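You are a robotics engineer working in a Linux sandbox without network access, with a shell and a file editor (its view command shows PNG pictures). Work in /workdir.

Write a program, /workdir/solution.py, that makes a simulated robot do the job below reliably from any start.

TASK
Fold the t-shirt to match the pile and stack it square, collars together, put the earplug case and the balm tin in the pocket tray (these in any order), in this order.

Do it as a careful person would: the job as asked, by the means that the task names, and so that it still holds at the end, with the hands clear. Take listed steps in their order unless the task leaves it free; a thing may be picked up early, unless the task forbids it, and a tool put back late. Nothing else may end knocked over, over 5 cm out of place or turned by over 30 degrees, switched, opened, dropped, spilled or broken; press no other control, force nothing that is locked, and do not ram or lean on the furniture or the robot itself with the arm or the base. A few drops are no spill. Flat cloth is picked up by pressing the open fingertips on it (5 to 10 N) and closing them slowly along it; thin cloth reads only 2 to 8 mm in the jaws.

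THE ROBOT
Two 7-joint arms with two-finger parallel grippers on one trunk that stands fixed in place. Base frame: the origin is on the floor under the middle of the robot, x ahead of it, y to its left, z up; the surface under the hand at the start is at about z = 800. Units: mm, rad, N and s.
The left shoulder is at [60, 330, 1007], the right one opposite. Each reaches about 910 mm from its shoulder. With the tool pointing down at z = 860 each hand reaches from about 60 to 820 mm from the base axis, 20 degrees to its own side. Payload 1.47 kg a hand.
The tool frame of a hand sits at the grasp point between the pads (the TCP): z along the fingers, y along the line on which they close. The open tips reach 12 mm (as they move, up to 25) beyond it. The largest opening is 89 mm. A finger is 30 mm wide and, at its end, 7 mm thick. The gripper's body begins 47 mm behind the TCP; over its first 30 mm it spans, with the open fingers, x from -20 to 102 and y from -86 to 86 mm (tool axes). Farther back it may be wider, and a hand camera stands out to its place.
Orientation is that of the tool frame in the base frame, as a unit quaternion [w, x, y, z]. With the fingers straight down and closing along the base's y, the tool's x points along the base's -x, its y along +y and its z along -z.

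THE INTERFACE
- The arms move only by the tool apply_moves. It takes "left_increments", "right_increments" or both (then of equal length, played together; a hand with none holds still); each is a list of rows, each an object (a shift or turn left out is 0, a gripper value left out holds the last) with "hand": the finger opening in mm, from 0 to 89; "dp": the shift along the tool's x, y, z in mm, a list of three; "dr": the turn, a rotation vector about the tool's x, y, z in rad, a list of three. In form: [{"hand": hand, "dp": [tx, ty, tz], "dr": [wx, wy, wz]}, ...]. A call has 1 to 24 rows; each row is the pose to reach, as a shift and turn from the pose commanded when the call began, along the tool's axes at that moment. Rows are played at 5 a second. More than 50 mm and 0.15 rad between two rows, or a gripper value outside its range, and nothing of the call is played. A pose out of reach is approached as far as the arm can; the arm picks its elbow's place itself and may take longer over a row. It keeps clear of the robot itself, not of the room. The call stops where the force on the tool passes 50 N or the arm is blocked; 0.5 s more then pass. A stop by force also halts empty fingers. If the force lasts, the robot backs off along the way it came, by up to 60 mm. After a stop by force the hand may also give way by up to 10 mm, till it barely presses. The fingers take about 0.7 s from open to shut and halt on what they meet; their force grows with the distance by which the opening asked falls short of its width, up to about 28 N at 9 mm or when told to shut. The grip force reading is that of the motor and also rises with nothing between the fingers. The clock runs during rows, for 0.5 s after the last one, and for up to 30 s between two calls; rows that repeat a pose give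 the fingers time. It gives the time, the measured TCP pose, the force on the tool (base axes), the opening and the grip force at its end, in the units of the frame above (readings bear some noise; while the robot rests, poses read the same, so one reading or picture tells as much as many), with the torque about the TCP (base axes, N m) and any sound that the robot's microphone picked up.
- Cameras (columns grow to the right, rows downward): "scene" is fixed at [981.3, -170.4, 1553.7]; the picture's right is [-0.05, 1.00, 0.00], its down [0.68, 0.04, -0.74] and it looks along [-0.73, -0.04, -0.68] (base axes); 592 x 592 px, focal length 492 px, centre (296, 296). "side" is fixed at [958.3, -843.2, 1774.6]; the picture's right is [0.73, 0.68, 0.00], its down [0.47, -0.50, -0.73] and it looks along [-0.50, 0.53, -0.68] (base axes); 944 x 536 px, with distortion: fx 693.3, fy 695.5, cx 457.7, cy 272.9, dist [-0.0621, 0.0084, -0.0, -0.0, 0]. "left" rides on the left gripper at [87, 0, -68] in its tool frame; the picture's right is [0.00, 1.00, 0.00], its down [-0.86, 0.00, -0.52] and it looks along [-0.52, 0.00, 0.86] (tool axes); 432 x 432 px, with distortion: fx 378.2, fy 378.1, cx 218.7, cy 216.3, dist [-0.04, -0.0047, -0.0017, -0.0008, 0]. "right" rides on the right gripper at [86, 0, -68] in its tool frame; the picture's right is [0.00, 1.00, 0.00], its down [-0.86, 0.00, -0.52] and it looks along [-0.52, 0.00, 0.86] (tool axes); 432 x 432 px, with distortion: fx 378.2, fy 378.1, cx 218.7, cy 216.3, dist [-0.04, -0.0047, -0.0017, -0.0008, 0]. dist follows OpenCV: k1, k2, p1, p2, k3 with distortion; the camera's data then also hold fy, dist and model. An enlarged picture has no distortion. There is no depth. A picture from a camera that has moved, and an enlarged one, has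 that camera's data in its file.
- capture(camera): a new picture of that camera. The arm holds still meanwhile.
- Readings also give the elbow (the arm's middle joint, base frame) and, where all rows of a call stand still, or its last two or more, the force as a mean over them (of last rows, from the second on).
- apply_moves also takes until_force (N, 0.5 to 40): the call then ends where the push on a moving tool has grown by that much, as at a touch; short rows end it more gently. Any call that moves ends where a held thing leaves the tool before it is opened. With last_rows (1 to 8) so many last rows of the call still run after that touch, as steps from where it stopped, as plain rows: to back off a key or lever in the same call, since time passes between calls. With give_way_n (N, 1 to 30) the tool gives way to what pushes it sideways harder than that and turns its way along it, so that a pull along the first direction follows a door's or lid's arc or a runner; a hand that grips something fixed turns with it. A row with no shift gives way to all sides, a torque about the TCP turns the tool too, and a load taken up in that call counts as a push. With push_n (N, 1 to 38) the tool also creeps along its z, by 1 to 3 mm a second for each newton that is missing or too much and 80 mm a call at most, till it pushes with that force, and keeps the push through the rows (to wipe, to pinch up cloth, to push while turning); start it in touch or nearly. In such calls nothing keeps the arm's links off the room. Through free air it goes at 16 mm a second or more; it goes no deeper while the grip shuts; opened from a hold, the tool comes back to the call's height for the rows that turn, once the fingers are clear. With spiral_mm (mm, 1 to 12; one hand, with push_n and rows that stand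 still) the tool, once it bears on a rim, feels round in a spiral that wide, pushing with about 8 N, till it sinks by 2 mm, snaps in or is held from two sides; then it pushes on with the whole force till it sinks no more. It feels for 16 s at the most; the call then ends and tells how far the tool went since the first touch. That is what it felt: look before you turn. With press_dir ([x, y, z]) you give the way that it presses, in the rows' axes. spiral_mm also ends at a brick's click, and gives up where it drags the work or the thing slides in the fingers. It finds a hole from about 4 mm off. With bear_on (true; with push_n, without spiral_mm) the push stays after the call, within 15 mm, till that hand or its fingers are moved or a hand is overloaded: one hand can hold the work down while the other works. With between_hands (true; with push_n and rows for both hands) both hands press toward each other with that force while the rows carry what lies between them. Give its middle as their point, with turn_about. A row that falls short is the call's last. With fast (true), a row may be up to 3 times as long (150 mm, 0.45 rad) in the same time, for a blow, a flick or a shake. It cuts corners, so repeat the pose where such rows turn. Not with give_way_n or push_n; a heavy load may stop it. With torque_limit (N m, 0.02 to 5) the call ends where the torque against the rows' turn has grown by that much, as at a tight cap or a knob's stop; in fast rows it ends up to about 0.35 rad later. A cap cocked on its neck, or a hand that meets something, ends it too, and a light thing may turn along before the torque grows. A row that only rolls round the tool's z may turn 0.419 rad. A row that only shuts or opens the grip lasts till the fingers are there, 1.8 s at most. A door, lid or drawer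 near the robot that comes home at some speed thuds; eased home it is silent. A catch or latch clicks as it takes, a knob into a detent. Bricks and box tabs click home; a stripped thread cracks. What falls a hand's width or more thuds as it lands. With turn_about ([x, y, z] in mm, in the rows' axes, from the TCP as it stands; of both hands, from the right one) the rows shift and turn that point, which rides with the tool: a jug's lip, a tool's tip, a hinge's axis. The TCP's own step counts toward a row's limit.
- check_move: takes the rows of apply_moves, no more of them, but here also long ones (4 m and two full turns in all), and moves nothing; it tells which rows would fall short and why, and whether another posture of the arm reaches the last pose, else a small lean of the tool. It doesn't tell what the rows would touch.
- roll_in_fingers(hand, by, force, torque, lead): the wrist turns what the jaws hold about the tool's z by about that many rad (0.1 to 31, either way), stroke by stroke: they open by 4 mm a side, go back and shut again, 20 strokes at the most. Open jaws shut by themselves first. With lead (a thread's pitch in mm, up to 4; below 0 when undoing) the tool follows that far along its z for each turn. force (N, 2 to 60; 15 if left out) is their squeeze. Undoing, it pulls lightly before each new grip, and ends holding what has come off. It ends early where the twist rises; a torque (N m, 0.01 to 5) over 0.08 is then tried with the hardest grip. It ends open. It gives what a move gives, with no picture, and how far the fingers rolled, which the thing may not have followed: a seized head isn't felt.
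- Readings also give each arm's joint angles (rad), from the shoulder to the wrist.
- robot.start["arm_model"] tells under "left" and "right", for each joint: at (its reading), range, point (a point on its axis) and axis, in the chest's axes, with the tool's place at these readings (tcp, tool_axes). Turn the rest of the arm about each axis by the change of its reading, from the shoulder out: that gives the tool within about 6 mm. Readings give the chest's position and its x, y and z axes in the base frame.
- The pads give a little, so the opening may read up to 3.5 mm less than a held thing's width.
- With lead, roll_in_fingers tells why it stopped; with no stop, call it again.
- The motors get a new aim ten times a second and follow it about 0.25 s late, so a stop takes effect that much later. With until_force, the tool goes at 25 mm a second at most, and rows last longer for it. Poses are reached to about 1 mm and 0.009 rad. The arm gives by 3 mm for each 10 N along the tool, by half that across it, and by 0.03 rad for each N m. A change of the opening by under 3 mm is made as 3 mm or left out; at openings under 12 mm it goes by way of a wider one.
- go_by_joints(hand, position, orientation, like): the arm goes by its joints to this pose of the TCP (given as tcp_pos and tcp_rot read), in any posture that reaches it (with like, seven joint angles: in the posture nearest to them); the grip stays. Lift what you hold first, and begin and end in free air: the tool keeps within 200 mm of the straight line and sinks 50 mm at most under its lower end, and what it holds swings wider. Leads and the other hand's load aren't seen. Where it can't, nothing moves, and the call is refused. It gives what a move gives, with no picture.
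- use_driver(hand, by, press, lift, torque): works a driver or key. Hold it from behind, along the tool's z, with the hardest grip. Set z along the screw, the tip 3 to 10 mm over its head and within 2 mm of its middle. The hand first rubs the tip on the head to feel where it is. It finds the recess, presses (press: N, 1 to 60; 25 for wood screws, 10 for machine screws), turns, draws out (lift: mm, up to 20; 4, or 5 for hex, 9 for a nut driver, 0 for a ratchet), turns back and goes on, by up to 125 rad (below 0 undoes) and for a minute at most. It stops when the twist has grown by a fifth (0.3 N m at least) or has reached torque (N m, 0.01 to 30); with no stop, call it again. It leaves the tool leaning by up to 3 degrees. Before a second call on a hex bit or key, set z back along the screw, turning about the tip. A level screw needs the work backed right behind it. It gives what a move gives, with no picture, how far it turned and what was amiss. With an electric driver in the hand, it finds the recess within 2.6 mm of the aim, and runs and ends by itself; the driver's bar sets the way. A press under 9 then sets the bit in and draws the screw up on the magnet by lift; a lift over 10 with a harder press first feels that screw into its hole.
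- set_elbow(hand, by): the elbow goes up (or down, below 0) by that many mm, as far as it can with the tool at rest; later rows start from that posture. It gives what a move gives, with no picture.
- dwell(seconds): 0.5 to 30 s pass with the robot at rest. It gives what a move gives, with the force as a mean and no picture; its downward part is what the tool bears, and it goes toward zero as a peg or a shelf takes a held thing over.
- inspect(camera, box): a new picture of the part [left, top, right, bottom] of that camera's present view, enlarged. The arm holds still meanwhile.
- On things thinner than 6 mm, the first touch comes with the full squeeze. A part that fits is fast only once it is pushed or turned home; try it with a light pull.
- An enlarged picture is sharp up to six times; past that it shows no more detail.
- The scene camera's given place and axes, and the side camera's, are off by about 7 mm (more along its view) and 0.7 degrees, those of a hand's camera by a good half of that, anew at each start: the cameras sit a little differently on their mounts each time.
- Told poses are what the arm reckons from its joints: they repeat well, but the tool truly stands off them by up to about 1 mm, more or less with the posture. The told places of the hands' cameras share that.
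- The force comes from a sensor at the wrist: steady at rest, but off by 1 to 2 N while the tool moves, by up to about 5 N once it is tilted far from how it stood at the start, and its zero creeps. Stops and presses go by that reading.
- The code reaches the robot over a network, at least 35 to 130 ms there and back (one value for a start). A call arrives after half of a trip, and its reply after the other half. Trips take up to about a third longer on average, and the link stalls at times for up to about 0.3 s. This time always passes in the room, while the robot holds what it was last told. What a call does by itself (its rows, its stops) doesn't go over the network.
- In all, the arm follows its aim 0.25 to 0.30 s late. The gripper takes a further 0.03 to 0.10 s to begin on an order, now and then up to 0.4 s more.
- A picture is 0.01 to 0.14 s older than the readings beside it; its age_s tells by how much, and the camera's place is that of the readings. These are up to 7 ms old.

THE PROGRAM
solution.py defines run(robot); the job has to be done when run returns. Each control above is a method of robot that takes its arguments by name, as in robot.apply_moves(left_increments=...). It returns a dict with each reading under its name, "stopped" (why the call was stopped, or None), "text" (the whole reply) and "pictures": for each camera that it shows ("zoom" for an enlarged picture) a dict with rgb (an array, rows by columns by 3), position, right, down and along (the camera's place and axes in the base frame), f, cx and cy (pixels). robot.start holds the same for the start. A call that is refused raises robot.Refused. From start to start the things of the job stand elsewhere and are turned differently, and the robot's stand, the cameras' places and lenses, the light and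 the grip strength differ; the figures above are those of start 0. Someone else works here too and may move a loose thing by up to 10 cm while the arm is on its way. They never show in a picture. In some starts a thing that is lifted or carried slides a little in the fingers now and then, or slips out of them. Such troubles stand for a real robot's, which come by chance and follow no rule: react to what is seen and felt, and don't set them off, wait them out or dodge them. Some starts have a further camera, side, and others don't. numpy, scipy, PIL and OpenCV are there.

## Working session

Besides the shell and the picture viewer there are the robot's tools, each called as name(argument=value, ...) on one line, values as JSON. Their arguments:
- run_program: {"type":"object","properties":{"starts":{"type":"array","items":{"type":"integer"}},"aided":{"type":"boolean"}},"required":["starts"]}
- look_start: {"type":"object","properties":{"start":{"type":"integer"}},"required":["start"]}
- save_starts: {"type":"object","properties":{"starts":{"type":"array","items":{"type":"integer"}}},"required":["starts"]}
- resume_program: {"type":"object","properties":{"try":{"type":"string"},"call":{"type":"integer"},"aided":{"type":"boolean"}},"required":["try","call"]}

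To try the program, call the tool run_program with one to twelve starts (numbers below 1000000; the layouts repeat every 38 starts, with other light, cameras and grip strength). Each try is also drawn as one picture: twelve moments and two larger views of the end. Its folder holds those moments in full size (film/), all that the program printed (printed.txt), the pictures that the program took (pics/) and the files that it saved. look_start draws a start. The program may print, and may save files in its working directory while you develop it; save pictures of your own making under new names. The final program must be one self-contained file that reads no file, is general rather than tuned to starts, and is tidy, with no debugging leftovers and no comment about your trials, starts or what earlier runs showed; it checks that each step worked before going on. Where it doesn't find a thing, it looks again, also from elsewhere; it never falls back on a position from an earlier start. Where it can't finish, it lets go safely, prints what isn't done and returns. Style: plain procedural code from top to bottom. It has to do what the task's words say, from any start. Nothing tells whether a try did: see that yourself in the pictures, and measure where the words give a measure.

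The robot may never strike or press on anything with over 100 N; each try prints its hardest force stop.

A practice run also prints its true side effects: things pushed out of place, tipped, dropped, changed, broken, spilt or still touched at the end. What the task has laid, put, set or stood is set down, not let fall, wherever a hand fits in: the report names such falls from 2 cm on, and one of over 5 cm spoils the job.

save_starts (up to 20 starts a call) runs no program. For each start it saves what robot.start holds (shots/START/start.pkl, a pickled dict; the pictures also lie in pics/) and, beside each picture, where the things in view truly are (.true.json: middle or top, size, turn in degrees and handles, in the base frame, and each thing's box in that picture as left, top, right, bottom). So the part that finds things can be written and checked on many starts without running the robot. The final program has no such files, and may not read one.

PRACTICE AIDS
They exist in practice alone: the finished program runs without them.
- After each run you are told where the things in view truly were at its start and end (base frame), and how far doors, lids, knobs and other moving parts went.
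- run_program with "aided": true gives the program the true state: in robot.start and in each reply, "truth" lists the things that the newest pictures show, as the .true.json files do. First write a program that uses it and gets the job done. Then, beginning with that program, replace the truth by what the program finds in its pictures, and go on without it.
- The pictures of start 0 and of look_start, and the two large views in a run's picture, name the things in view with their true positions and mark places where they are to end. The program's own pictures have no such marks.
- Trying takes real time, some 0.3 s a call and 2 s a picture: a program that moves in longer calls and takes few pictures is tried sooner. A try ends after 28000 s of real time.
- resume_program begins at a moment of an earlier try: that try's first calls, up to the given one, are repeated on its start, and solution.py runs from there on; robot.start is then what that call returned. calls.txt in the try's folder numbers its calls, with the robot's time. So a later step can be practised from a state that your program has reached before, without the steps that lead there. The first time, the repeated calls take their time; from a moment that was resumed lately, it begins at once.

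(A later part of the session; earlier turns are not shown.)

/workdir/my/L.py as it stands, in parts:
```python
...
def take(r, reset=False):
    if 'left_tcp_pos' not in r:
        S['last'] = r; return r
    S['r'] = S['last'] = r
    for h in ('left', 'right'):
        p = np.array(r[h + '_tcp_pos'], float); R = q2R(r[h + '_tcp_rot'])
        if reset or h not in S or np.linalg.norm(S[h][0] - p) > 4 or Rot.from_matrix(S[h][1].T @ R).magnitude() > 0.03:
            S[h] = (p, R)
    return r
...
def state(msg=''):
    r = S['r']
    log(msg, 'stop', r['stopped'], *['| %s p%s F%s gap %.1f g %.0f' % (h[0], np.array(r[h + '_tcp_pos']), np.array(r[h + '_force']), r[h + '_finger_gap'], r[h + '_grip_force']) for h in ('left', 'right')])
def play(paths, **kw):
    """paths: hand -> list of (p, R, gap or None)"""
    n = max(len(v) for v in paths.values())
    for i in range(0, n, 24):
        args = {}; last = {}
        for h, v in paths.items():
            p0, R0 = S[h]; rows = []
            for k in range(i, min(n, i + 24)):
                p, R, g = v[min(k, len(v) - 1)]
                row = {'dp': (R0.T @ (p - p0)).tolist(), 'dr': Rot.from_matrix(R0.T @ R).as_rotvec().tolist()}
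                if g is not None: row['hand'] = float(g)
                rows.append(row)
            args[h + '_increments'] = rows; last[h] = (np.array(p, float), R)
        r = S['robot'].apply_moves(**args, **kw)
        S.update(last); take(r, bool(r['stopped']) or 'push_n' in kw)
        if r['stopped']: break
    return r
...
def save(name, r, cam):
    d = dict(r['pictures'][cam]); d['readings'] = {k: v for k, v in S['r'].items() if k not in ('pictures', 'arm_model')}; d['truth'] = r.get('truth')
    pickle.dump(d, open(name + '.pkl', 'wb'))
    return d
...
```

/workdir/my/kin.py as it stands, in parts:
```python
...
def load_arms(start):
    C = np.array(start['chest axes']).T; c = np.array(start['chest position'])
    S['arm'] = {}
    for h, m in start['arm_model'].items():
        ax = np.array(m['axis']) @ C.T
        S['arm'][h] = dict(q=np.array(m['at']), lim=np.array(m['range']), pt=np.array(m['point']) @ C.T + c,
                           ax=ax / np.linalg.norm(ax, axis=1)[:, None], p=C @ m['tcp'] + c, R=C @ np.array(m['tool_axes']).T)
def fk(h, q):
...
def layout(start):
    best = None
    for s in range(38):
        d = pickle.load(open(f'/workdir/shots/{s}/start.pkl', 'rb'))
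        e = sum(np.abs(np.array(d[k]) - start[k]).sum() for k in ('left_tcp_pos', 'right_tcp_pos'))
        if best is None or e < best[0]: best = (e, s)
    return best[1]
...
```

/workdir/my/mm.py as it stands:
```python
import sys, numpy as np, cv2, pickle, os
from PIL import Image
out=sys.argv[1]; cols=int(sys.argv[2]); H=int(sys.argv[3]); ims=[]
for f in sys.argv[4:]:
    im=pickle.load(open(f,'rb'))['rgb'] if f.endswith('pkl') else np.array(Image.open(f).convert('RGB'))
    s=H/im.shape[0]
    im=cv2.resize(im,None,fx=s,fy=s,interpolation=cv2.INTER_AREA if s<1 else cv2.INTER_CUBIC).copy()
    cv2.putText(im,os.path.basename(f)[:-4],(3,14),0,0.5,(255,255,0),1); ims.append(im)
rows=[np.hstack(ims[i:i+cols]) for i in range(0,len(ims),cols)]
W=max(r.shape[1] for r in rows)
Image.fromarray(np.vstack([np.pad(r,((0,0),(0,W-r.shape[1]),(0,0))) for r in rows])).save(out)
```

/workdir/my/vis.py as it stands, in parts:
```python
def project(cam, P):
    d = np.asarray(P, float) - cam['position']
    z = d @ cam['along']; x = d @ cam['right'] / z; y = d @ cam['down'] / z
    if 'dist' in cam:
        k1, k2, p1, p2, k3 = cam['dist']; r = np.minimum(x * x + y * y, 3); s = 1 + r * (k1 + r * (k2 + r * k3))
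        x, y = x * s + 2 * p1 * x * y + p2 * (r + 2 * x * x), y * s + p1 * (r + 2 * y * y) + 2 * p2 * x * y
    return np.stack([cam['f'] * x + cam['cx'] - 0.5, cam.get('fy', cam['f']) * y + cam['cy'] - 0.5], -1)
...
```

```bash
cd /workdir; ls runs/008_start31/*.pkl runs/008_start8/*.pkl runs/008_start17/*.pkl runs/008_start21/*.pkl | tr '\n' ' '; python3 my/mm.py my/v.png 6 300 runs/008_start4/p00[2-7]*.pkl runs/008_start31/p00[2-5]*.pkl runs/008_start8/p00[3-5]*.pkl runs/008_start17/p00[2-4]*.pkl runs/008_start21/p00[3-4]*.pkl; grep -h truth runs/008_start4/printed.txt | cut -c1-260
```

```text
runs/008_start17/p001_scene.pkl runs/008_start17/p002_left.pkl runs/008_start17/p003_scene.pkl runs/008_start17/p004_right.pkl runs/008_start21/p001_scene.pkl runs/008_start21/p002_left.pkl runs/008_start21/p003_left.pkl runs/008_start21/p004_right.pkl runs/008_start31/p001_scene.pkl runs/008_start31/p002_left.pkl runs/008_start31/p003_left.pkl runs/008_start31/p004_left.pkl runs/008_start31/p005_right.pkl runs/008_start31/p006_scene.pkl runs/008_start31/p007_scene.pkl runs/008_start31/p008_side.pkl runs/008_start31/p009_scene.pkl runs/008_start31/p010_right.pkl runs/008_start31/p011_scene.pkl runs/008_start8/p001_scene.pkl runs/008_start8/p002_left.pkl runs/008_start8/p003_left.pkl runs/008_start8/p004_left.pkl runs/008_start8/p005_right.pkl runs/008_start8/p006_scene.pkl runs/008_start8/p007_scene.pkl runs/008_start8/p008_side.pkl runs/008_start8/p009_scene.pkl runs/008_start8/p010_right.pkl runs/008_start8/p011_scene.pkl [real 2 sim 0.0] truth {'centre': [438.0, -509.0, 845.0], 'own_corners': [[331.0, -518.0, 808.0], [450.0, -503.0, 801.0], [335.0, -573.0, 802.0], [366.0, -450.0, 801.0]], 'neck': [566.0, -542.0, 803.0], 'lies_open': 0.11, 'top_z': 943.0}
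[real 175 sim 14.2] truth {'centre': [426.0, -320.0, 1087.0], 'own_corners': [[406.0, -362.0, 996.0], [471.0, -417.0, 965.0], [487.0, -287.0, 902.0], [374.0, -347.0, 904.0]], 'neck': [437.0, -222.0, 958.0], 'lies_open': 0.09, 'top_z': 1302.0}
[real 208 sim 16.0] truth {'centre': [416.0, -330.0, 1086.0], 'own_corners': [[427.0, -377.0, 996.0], [516.0, -369.0, 965.0], [444.0, -276.0, 898.0], [394.0, -390.0, 904.0]], 'neck': [364.0, -253.0, 954.0], 'lies_open': 0.09, 'top_z': 1302.0}
[real 243 sim 17.7] truth {'centre': [415.0, -342.0, 1085.0], 'own_corners': [[452.0, -379.0, 997.0], [516.0, -310.0, 965.0], [409.0, -282.0, 896.0], [431.0, -408.0, 905.0]], 'neck': [330.0, -318.0, 953.0], 'lies_open': 0.09, 'top_z': 1302.0}
[real 291 sim 19.5] truth {'centre': [421.0, -351.0, 1084.0], 'own_corners': [[471.0, -354.0, 996.0], [476.0, -262.0, 964.0], [377.0, -311.0, 895.0], [476.0, -391.0, 905.0]], 'neck': [347.0, -394.0, 953.0], 'lies_open': 0.09, 'top_z': 1302.0}
[real 349 sim 21.2] truth {'centre': [431.0, -352.0, 1084.0], 'own_corners': [[471.0, -322.0, 996.0], [416.0, -248.0, 964.0], [371.0, -348.0, 894.0], [499.0, -346.0, 905.0]], 'neck': [403.0, -433.0, 952.0], 'lies_open': 0.09, 'top_z': 1301.0}
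[real 405 sim 23.0] truth {'centre': [438.0, -349.0, 1084.0], 'own_corners': [[451.0, -300.0, 995.0], [363.0, -276.0, 964.0], [387.0, -382.0, 894.0], [488.0, -303.0, 904.0]], 'neck': [464.0, -430.0, 952.0], 'lies_open': 0.09, 'top_z': 1301.0}
```

View /workdir/my/v.png

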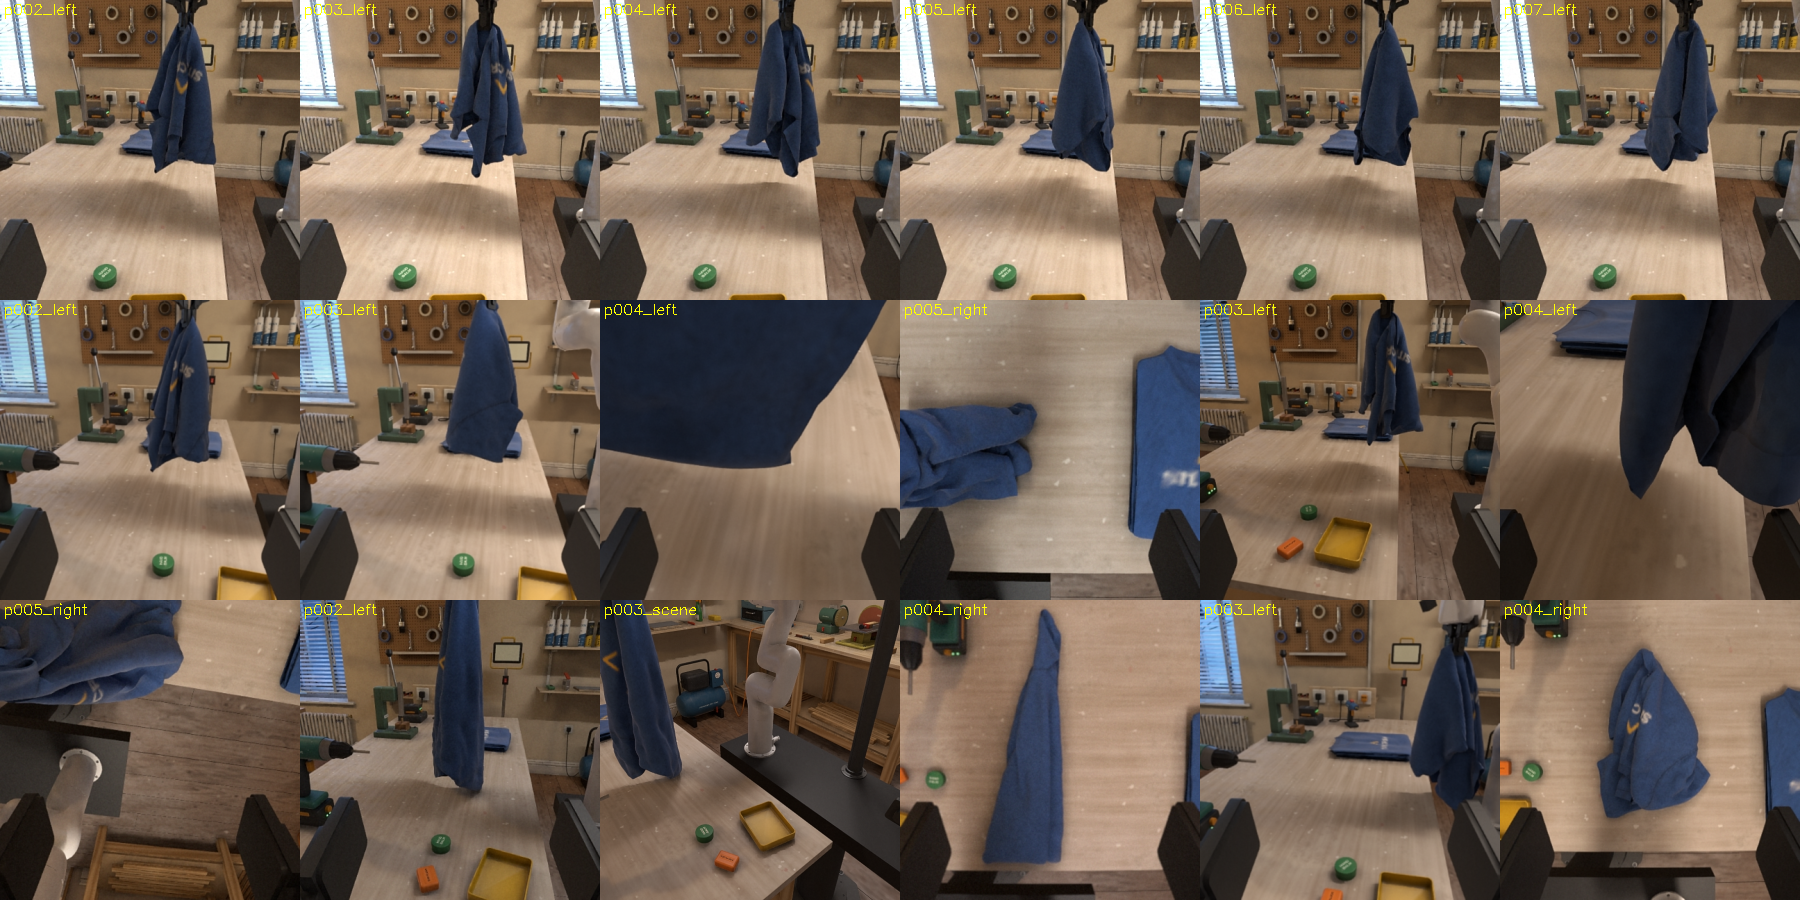

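```bash
cd /workdir; cat > my/core.py <<'E'
import cv2
import numpy as np
from scipy.spatial.transform import Rotation, Slerp

HANDS = ('left', 'right')
S = {}            # the robot, its latest readings and the commanded poses
TABLE = 800.0
REACH = 628.0     # how far from its shoulder a wrist is let go


class Trouble(Exception):
    """A step did not work out."""


# ---------------------------------------------------------------- geometry

def way(deg):
    return np.array([np.cos(np.radians(deg)), np.sin(np.radians(deg))])


def heading(v):
    return np.degrees(np.arctan2(v[1], v[0]))


def wrap(deg):
    return (deg + 180) % 360 - 180


def at(xy, z):
    return np.array([xy[0], xy[1], z], float)


def spin(axis, deg):
    axis = np.asarray(axis, float)
    return Rotation.from_rotvec(axis / np.linalg.norm(axis) * np.radians(deg)).as_matrix()


def tool(yaw, pitch=0.0):
    """Fingers down with the camera on the side `yaw`; `pitch` leans them toward that side."""
    return spin([0, 0, 1], yaw) @ spin([0, 1, 0], -pitch) @ np.diag([1.0, -1.0, -1.0])


def angle_between(A, B):
    return Rotation.from_matrix(A.T @ B).magnitude()


def tip(gap):
    """How far the fingertips stand beyond the TCP."""
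    return np.sqrt(55 ** 2 - (gap / 2 - 9) ** 2) - 30


# ---------------------------------------------------------------- the arms

def load_arms(start):
    C, c = np.array(start['chest axes']).T, np.array(start['chest position'])
    S['arm'] = {}
    for h, m in start['arm_model'].items():
        axes = np.array(m['axis']) @ C.T
        S['arm'][h] = dict(q=np.array(m['at']), limits=np.array(m['range']),
                           points=np.array(m['point']) @ C.T + c,
                           axes=axes / np.linalg.norm(axes, axis=1)[:, None],
                           p=C @ m['tcp'] + c, R=C @ np.array(m['tool_axes']).T)


def shoulder(h):
    return np.array([60.0, 330.0 if h == 'left' else -330.0, 1007.0])


def forward(h, q):
    m, R, t, points, axes = S['arm'][h], np.eye(3), np.zeros(3), [], []
    for i in range(7):
        points.append(R @ m['points'][i] + t)
        axes.append(R @ m['axes'][i])
        turn = Rotation.from_rotvec(m['axes'][i] * (q[i] - m['q'][i])).as_matrix()
        t, R = t + R @ (m['points'][i] - turn @ m['points'][i]), R @ turn
    return R @ m['p'] + t, R @ m['R'], np.array(points), np.array(axes)


def plain_posture(h, p, R):
    """Joint angles for a pose, with the elbow up and the wrist unwound."""
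    limits, found = S['arm'][h]['limits'], []
    azimuth = np.radians(heading(p - 247 * R[:, 2] - shoulder(h))) * (-1 if h == 'left' else 1)
    for roll in (0, -2, 2):
        rest = np.array([azimuth, 0.2, 0, 1.4, 0, 1.5, roll])
        q = rest.copy()
        for k in range(60):
            pq, Rq, points, axes = forward(h, q)
            error = np.r_[(p - pq) / 300, Rotation.from_matrix(R @ Rq.T).as_rotvec()]
            J = np.r_[np.cross(axes, pq - points).T / 300, axes.T]
            inverse = J.T @ np.linalg.inv(J @ J.T + 2e-3 * np.eye(6))
            dq = inverse @ error + (0.3 * (np.eye(7) - inverse @ J) @ (rest - q) if k < 45 else 0)
            q = np.clip(q + dq * min(1, 0.4 / (np.abs(dq).max() + 1e-9)), limits[:, 0] + 0.05, limits[:, 1] - 0.05)
        found.append((1000 * np.abs(error).max() + 0.2 * abs(q[6]) + abs(q[2]) + abs(q[4]), q.tolist()))
    return min(found)[1]


def stretch(h, p, R):
    """Distance of the wrist from the shoulder that a pose needs."""
    w = np.asarray(p) - 247 * R[:, 2] - shoulder(h)
    along = w @ R[:, 2]
    return np.hypot(along, np.sqrt(max(w @ w - along ** 2, 0)) - 76)


def lean(h, p, R):
    """R, leaned outward by as much as it takes to reach p."""
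    if stretch(h, p, R) <= REACH:
        return R
    out = np.asarray(p) - shoulder(h)
    axis = np.cross(R[:, 2], out)
    low, high = 0.0, max(np.degrees(np.arccos(R[:, 2] @ out / np.linalg.norm(out))) - 17, 0.0)
    for _ in range(10):
        mid = (low + high) / 2
        low, high = (low, mid) if stretch(h, p, spin(axis, mid) @ R) <= REACH else (mid, high)
    return spin(axis, high) @ R


def note(reply, resync=False):
    """Keep a reply's readings; follow them where the arm is not where it was sent."""
    S['now'] = reply
    for h in HANDS:
        p, q = np.array(reply[h + '_tcp_pos'], float), reply[h + '_tcp_rot']
        R = Rotation.from_quat([q[1], q[2], q[3], q[0]]).as_matrix()
        if resync or np.linalg.norm(S[h][0] - p) > 9 or angle_between(S[h][1], R) > 0.06:
            S[h] = (p, R)
    return reply


def gap(h):
    return S['now'][h + '_finger_gap']


def force(h):
    return np.array(S['now'][h + '_force'], float)


def between(a, b, t):
    return a[0] + (b[0] - a[0]) * t, Slerp([0, 1], Rotation.from_matrix([a[1], b[1]]))(t).as_matrix()


def rows_needed(a, b, step, turn):
    return max(1, int(np.ceil(max(np.linalg.norm(b[0] - a[0]) / step, angle_between(a[1], b[1]) / turn))))


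def play(paths, **options):
    """Send paths (hand: list of (position, rotation, opening)), adding rows where a step is too long."""
    count, k = len(next(iter(paths.values()))), 0
    while k < count:
        rows, last = {h: [] for h in paths}, {h: S[h] for h in paths}
        for _ in range(24):
            n = max(rows_needed(last[h], paths[h][k], 49, 0.147) for h in paths)
            for h, path in paths.items():
                last[h] = between(last[h], path[k], 1 / n)
                row = {'dp': (S[h][1].T @ (last[h][0] - S[h][0])).tolist(),
                       'dr': Rotation.from_matrix(S[h][1].T @ last[h][1]).as_rotvec().tolist()}
                if path[k][2] is not None:
                    row['hand'] = float(path[k][2])
                rows[h].append(row)
            k += n == 1
            if k == count:
                break
        reply = S['robot'].apply_moves(**{h + '_increments': rows[h] for h in paths}, **options)
        S.update(last)
        note(reply, bool(reply['stopped']))
        trace(reply)
        if reply['stopped']:
            break
    return reply


def route(step=45, **hands):
    """Rows through waypoints (position, rotation[, opening]); None keeps what was there."""
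    hands = {h: w if isinstance(w, list) else [w] for h, w in hands.items()}
    here, paths = {h: S[h] for h in hands}, {h: [] for h in hands}
    for k in range(max(map(len, hands.values()))):
        goal = {}
        for h, waypoints in hands.items():
            p, R, opening = (*waypoints[min(k, len(waypoints) - 1)], None)[:3]
            p = here[h][0] if p is None else np.array(p, float)
            goal[h] = (p, lean(h, p, here[h][1] if R is None else R), opening)
        n = max(rows_needed(here[h], goal[h], step, 0.135) for h in hands)
        for h in hands:
            for i in range(n):
                p, R = between(here[h], goal[h], (i + 1) / n)
                paths[h].append((p, lean(h, p, R), goal[h][2]))
            here[h] = goal[h]
    return paths


def move(step=45, **hands):
    return play(route(step, **hands))


def carry(step=45, **hands):
    """A move that has to run to its end."""
    reply = move(step, **hands)
    if reply['stopped']:
        raise Trouble(reply['stopped'])


def swing_to(h, p, R):
    p = np.array(p, float)
    R = lean(h, p, R)
    x, y, z, w = Rotation.from_matrix(R).as_quat()
    note(S['robot'].go_by_joints(hand=h, position=p.tolist(), orientation=[w, x, y, z],
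                                 like=plain_posture(h, p, R)), True)


def closing(pose, opening, steps=4):
    """Rows that shut the jaws slowly while the fingertips stay at their depth."""
    p, R = pose
    gaps = list(np.linspace(opening, 0, steps + 1)[1:]) + [0, 0]
    return [(p - R[:, 2] * (tip(g) - tip(opening)) + R[:, 0] * 0.6 * (-1) ** k, R, g) for k, g in enumerate(gaps)]


def stance(h, xy, z, ridge):
    """Cost, yaw and pitch for a pinch with level fingertips that raises a ridge along `ridge`."""
    radial, options = heading(xy - shoulder(h)[:2]), []
    for off in range(-60, 61, 10):
        for yaw in (ridge + off, ridge + off + 180):
            yaw = radial + wrap(yaw - radial)
            for pitch in range(0, 56, 3):
                R = tool(yaw, pitch)
                over = stretch(h, fingers_on(xy, z, R, 60), R) - REACH
                if abs(yaw - radial) < 115:
                    options.append((abs(off) + 0.5 * pitch + 0.05 * abs(yaw - radial) + 10 * max(over, 0), yaw, pitch))
                if over <= 0:
                    break
    return min(options)


def fingers_on(xy, z, R, opening):
    """Where the TCP is when the fingertips touch the height z at xy."""
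    return at(xy, z + 15 * abs(R[2, 0]) + (opening / 2 + 7) * abs(R[2, 1])) - R[:, 2] * tip(opening)


def pinch(opening=60, press=8, **spots):
    """Pinch up flat cloth; spots are hand=(xy, height of the cloth, ridge). Gives each hand's yaw."""
    pose, yaws = {}, {}
    for h, (xy, z, ridge) in spots.items():
        _, yaws[h], pitch = stance(h, xy, z, ridge)
        R = tool(yaws[h], pitch)
        pose[h] = (fingers_on(xy, z, R, opening), R)
        log('pinch', h, xy, z, 'ridge %.0f yaw %.0f pitch %.0f' % (ridge, yaws[h], pitch))
    carry(**{h: [(p + [0, 0, 110], R, opening), (p + [0, 0, 22], R)] for h, (p, R) in pose.items()})
    free = {h: force(h)[2] for h in pose}
    carry(12, **pose)
    for _ in range(4):
        missing = {h: press - (force(h)[2] - free[h]) for h in pose}
        log('missing', missing)
        pose = {h: (p - [0, 0, np.clip(0.35 * missing[h], -6, 3)], R) for h, (p, R) in pose.items()}
        if max(missing.values()) < press - 2.5:
            break
        carry(**pose)
    play({h: [(*pose[h], None)] + closing(pose[h], opening) for h in pose})
    for h in pose:
        if gap(h) < 1.0:
            raise Trouble('the pinch took no cloth')
    return yaws


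def let_go(*hands, opening=45, back=70):
    """Open the jaws and draw the fingers off the cloth."""
    paths = {}
    for h in hands:
        p, R = S[h]
        paths[h] = [(p + [0, 0, 1 + k], R, opening) for k in range(3)]
        paths[h] += [(p - R[:, 2] * back * t + [0, 0, 3 + 20 * t], R, opening) for t in (0.25, 0.6, 1)]
    play(paths)


# ---------------------------------------------------------------- pictures

CELL = 2.0
GRID = np.stack(np.meshgrid(np.arange(50, 1150, CELL), np.arange(-1200, 450, CELL), indexing='ij'), -1)


def project(cam, points):
    d = np.asarray(points, float) - cam['position']
    depth = np.maximum(d @ cam['along'], 1e-3)
    x, y = d @ cam['right'] / depth, d @ cam['down'] / depth
    if cam.get('dist') is not None:
        k1, k2, p1, p2, k3 = cam['dist']
        r = np.minimum(x * x + y * y, 1.5)
        s = 1 + r * (k1 + r * (k2 + r * k3))
        x, y = x * s + 2 * p1 * x * y + p2 * (r + 2 * x * x), y * s + p1 * (r + 2 * y * y) + 2 * p2 * x * y
    return np.stack([cam['f'] * x + cam['cx'] - 0.5, cam.get('fy', cam['f']) * y + cam['cy'] - 0.5], -1)


def rays(cam, pixels):
    K = np.array([[cam['f'], 0, cam['cx'] - 0.5], [0, cam.get('fy', cam['f']), cam['cy'] - 0.5], [0, 0, 1]])
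    dist = np.array(cam['dist'] if cam.get('dist') is not None else [0.0] * 5, float)
    xy = cv2.undistortPoints(np.asarray(pixels, float).reshape(-1, 1, 2), K, dist).reshape(-1, 2)
    return xy[:, :1] * cam['right'] + xy[:, 1:] * cam['down'] + cam['along']


def is_blue(rgb):
    r, g, b = np.moveaxis(rgb.astype(np.float32), -1, 0)
    return (b - r > 0.06 * (b + r) + 2) & (b > g)


def unhidden(cam):
    """The pixels of a hand camera that the open fingers leave free."""
    free = np.ones(cam['rgb'].shape[:2], np.uint8)
    free[:3] = free[-3:] = free[:, :3] = free[:, -3:] = 0
    finger = np.array([[0, 268], [48, 268], [104, 345], [92, 432], [0, 432]])
    cv2.fillPoly(free, [finger, finger * [-1, 1] + [432, 0]], 0)
    return free


def look_down(xy, height=640, yaw=None, h='right'):
    """A picture from straight above xy, or from as near to that as the arm gets."""
    out = np.asarray(xy) - shoulder(h)[:2]
    yaw = np.clip(heading(out), -60, 60) if yaw is None else yaw
    for short in range(0, 500, 20):
        R = tool(yaw, 31 + np.degrees(np.arctan2(short, height)))
        p = at(xy - short * way(yaw), TABLE + height) - R @ [87, 0, -68]
        if stretch(h, p, R) <= REACH:
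            break
    move(**{h: (p, R, 89)})
    return photo(h)


def plan_view(cams, z):
    """The pictures laid on the plane at height z: colours, and 1 for cloth, 0 for none, -1 for unseen."""
    points = np.dstack([GRID, np.full(GRID.shape[:2], z)])
    rgb, best = np.zeros(points.shape, np.uint8), np.full(GRID.shape[:2], np.inf)
    for cam in cams:
        uv = project(cam, points).astype(np.float32)
        off = np.linalg.norm(GRID - cam['position'][:2], axis=-1)
        use = (cv2.remap(unhidden(cam), uv, None, cv2.INTER_NEAREST) > 0) & (off < best)
        rgb[use] = cv2.remap(cam['rgb'], uv, None, cv2.INTER_LINEAR)[use]
        best[use] = off[use]
    cloth = cv2.morphologyEx(is_blue(cv2.blur(rgb, (2, 2))).astype(np.uint8), cv2.MORPH_OPEN, np.ones((3, 3), np.uint8))
    for outline in cv2.findContours(cloth, cv2.RETR_LIST, cv2.CHAIN_APPROX_SIMPLE)[0]:
        if cv2.contourArea(outline) * CELL ** 2 < 12000:
            cv2.drawContours(cloth, [outline], -1, 1, -1)
    return rgb, np.where(np.isfinite(best), cloth.astype(np.int8), -1)


def sample(view, xy):
    i = np.clip(np.rint((xy - GRID[0, 0]) / CELL).astype(int), 0, np.array(GRID.shape[:2]) - 1)
    return view[i[..., 0], i[..., 1]]


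def rim(cloth, origin, outward, across, near, far):
    """For each offset `across` (to the left of `outward`): how far out the cloth ends, or nan."""
    steps = np.arange(near, far, 1.0)
    seen = sample(cloth, origin + across[:, None, None] * way(outward + 90) + steps[None, :, None] * way(outward))
    end = np.argmax(seen != 1, axis=1)
    return np.where((end > 0) & (seen[np.arange(len(across)), end] == 0), steps[end] - 0.5, np.nan)


def edge(cloth, origin, outward, span, near, far):
    """The straight edge that ends the cloth that way: a point on it, its normal and the share that fits."""
    across = np.linspace(*span, 31)
    depth = rim(cloth, origin, outward, across, near, far)
    best = np.zeros(len(across), bool)
    for i in range(len(across)):
        for j in range(i + 6, len(across)):
            slope = (depth[j] - depth[i]) / (across[j] - across[i])
            fits = np.abs(depth[i] + slope * (across - across[i]) - depth) < 4
            if abs(slope) < 0.45 and fits.sum() > best.sum():
                best = fits
    if best.sum() < 6:
        raise Trouble('an edge of the cloth is not in sight')
    slope, offset = np.polyfit(across[best], depth[best], 1)
    middle = across[best].mean()
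    point = origin + middle * way(outward + 90) + (offset + slope * middle) * way(outward)
    return point, outward - np.degrees(np.arctan(slope)), best.mean()


def meet(a, b):
    normals = np.array([way(a[1]), way(b[1])])
    return np.linalg.solve(normals, [normals[0] @ a[0], normals[1] @ b[0]])
E
cat > my/dev.py <<'E'

import os, pickle, time
np.set_printoptions(precision=0, suppress=True, linewidth=200)
DRILL = {0:(737,-40),1:(737,-90),2:(687,-40),3:(787,10),4:(787,-40),5:(787,10),6:(737,-140),7:(787,-90),8:(837,-190),9:(837,-40),10:(737,-190),11:(787,-190),12:(687,-40),13:(837,-190),14:(737,10),15:(837,-40),16:(787,-40),17:(737,-90),18:(787,-190),19:(787,-190),20:(737,-90),21:(737,-40),22:(837,-190),23:(687,-40),24:(787,-140),25:(787,-140),26:(787,-40),27:(687,10),28:(787,-140),29:(737,-140),30:(837,-90),31:(687,-40),32:(737,-140),33:(787,-40),34:(737,-140),35:(787,-40),36:(787,-140),37:(787,-190)}
D = {'n': 0, 't0': time.time(), 'calls': 0}
def start_no(): return int(os.getcwd().split('start')[-1])
def log(*a):
    with open('log.txt', 'a') as f: print('[%.0f %.1f]' % (time.time() - D['t0'], S['now']['time'] if 'now' in S else 0), *a, file=f)
def trace(r):
    extra = [l.strip()[:160] for l in r['text'].split('\n') if 'reach' in l or 'sound' in l or 'short' in l]
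    log('   ', *['%s%s F%s g%.1f' % (h[0], np.array(r[h + '_tcp_pos']), np.array(r[h + '_force']), r[h + '_finger_gap']) for h in HANDS], r['stopped'] or '', *extra)
def keep(r, key, name):
    cam = {k: (np.asarray(v, float) if k in ('position', 'right', 'down', 'along') else v) for k, v in r['pictures'][key].items()}
    D['n'] += 1; D['truth'] = r.get('truth')
    d = dict(cam, truth=r.get('truth'), readings={k: v for k, v in S['now'].items() if k not in ('pictures', 'arm_model')})
    pickle.dump(d, open('p%02d_%s_%s.pkl' % (D['n'], D.get('tag', ''), name), 'wb'))
    return cam
def photo(camera): return keep(S['robot'].capture(camera=camera), camera, camera)
def zoom(camera, box): return keep(S['robot'].inspect(camera=camera, box=[int(b) for b in box]), 'zoom', 'z' + camera)
def truth(name='blue crew t-shirt'):
    for t in D.get('truth') or []:
        if t['name'] == name: return t
def shirt(cam=None):
    if cam: photo(cam)
    for c in ('scene', 'left', 'right'):
        if truth() is None: photo(c)
    t = truth(); log('truth', {k: t[k] for k in ('centre', 'own_corners', 'neck', 'lies_open', 'top_z')}); return t
def stage(tag): D['tag'] = tag; log('=====', tag)
def begin(robot):
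    S['robot'] = robot; note(robot.start, True); load_arms(robot.start); D['truth'] = robot.start.get('truth')
E
cat > my/t3.py <<'E'
exec(open('my/core.py').read())
import pickle
from PIL import Image
ims=[]
for f in ['runs/008_start12/p010_right.pkl','runs/008_start12/p005_right.pkl','runs/008_start31/p005_right.pkl','runs/008_start21/p004_right.pkl']:
    c=pickle.load(open(f,'rb'))
    for k in ('position','right','down','along'): c[k]=np.array(c[k])
    rgb,cl=plan_view([c],803)
    o=rgb.copy(); e=cv2.morphologyEx((cl==1).astype(np.uint8),cv2.MORPH_GRADIENT,np.ones((2,2),np.uint8))>0; o[e]=[255,0,0]
    ims.append(o[::-1,::-1][80:,150:750])
Image.fromarray(np.vstack([np.hstack(ims[:2]),np.hstack(ims[2:])])).save('my/v.png')
print([ (g,tip(g), 12 + np.sqrt(55 ** 2 - (35.465 - (89 - g) / 2) ** 2) - 42.04) for g in (0,30,60,89)])
E
python3 my/t3.py
```

```text
[(0, np.float64(24.258639865002145), np.float64(24.21282273762352)), (30, np.float64(24.671747731346578), np.float64(24.635577500379462)), (60, np.float64(20.833060108555337), np.float64(20.807505101037158)), (89, np.float64(12.008927622589937), np.float64(11.998479694203972))]
```

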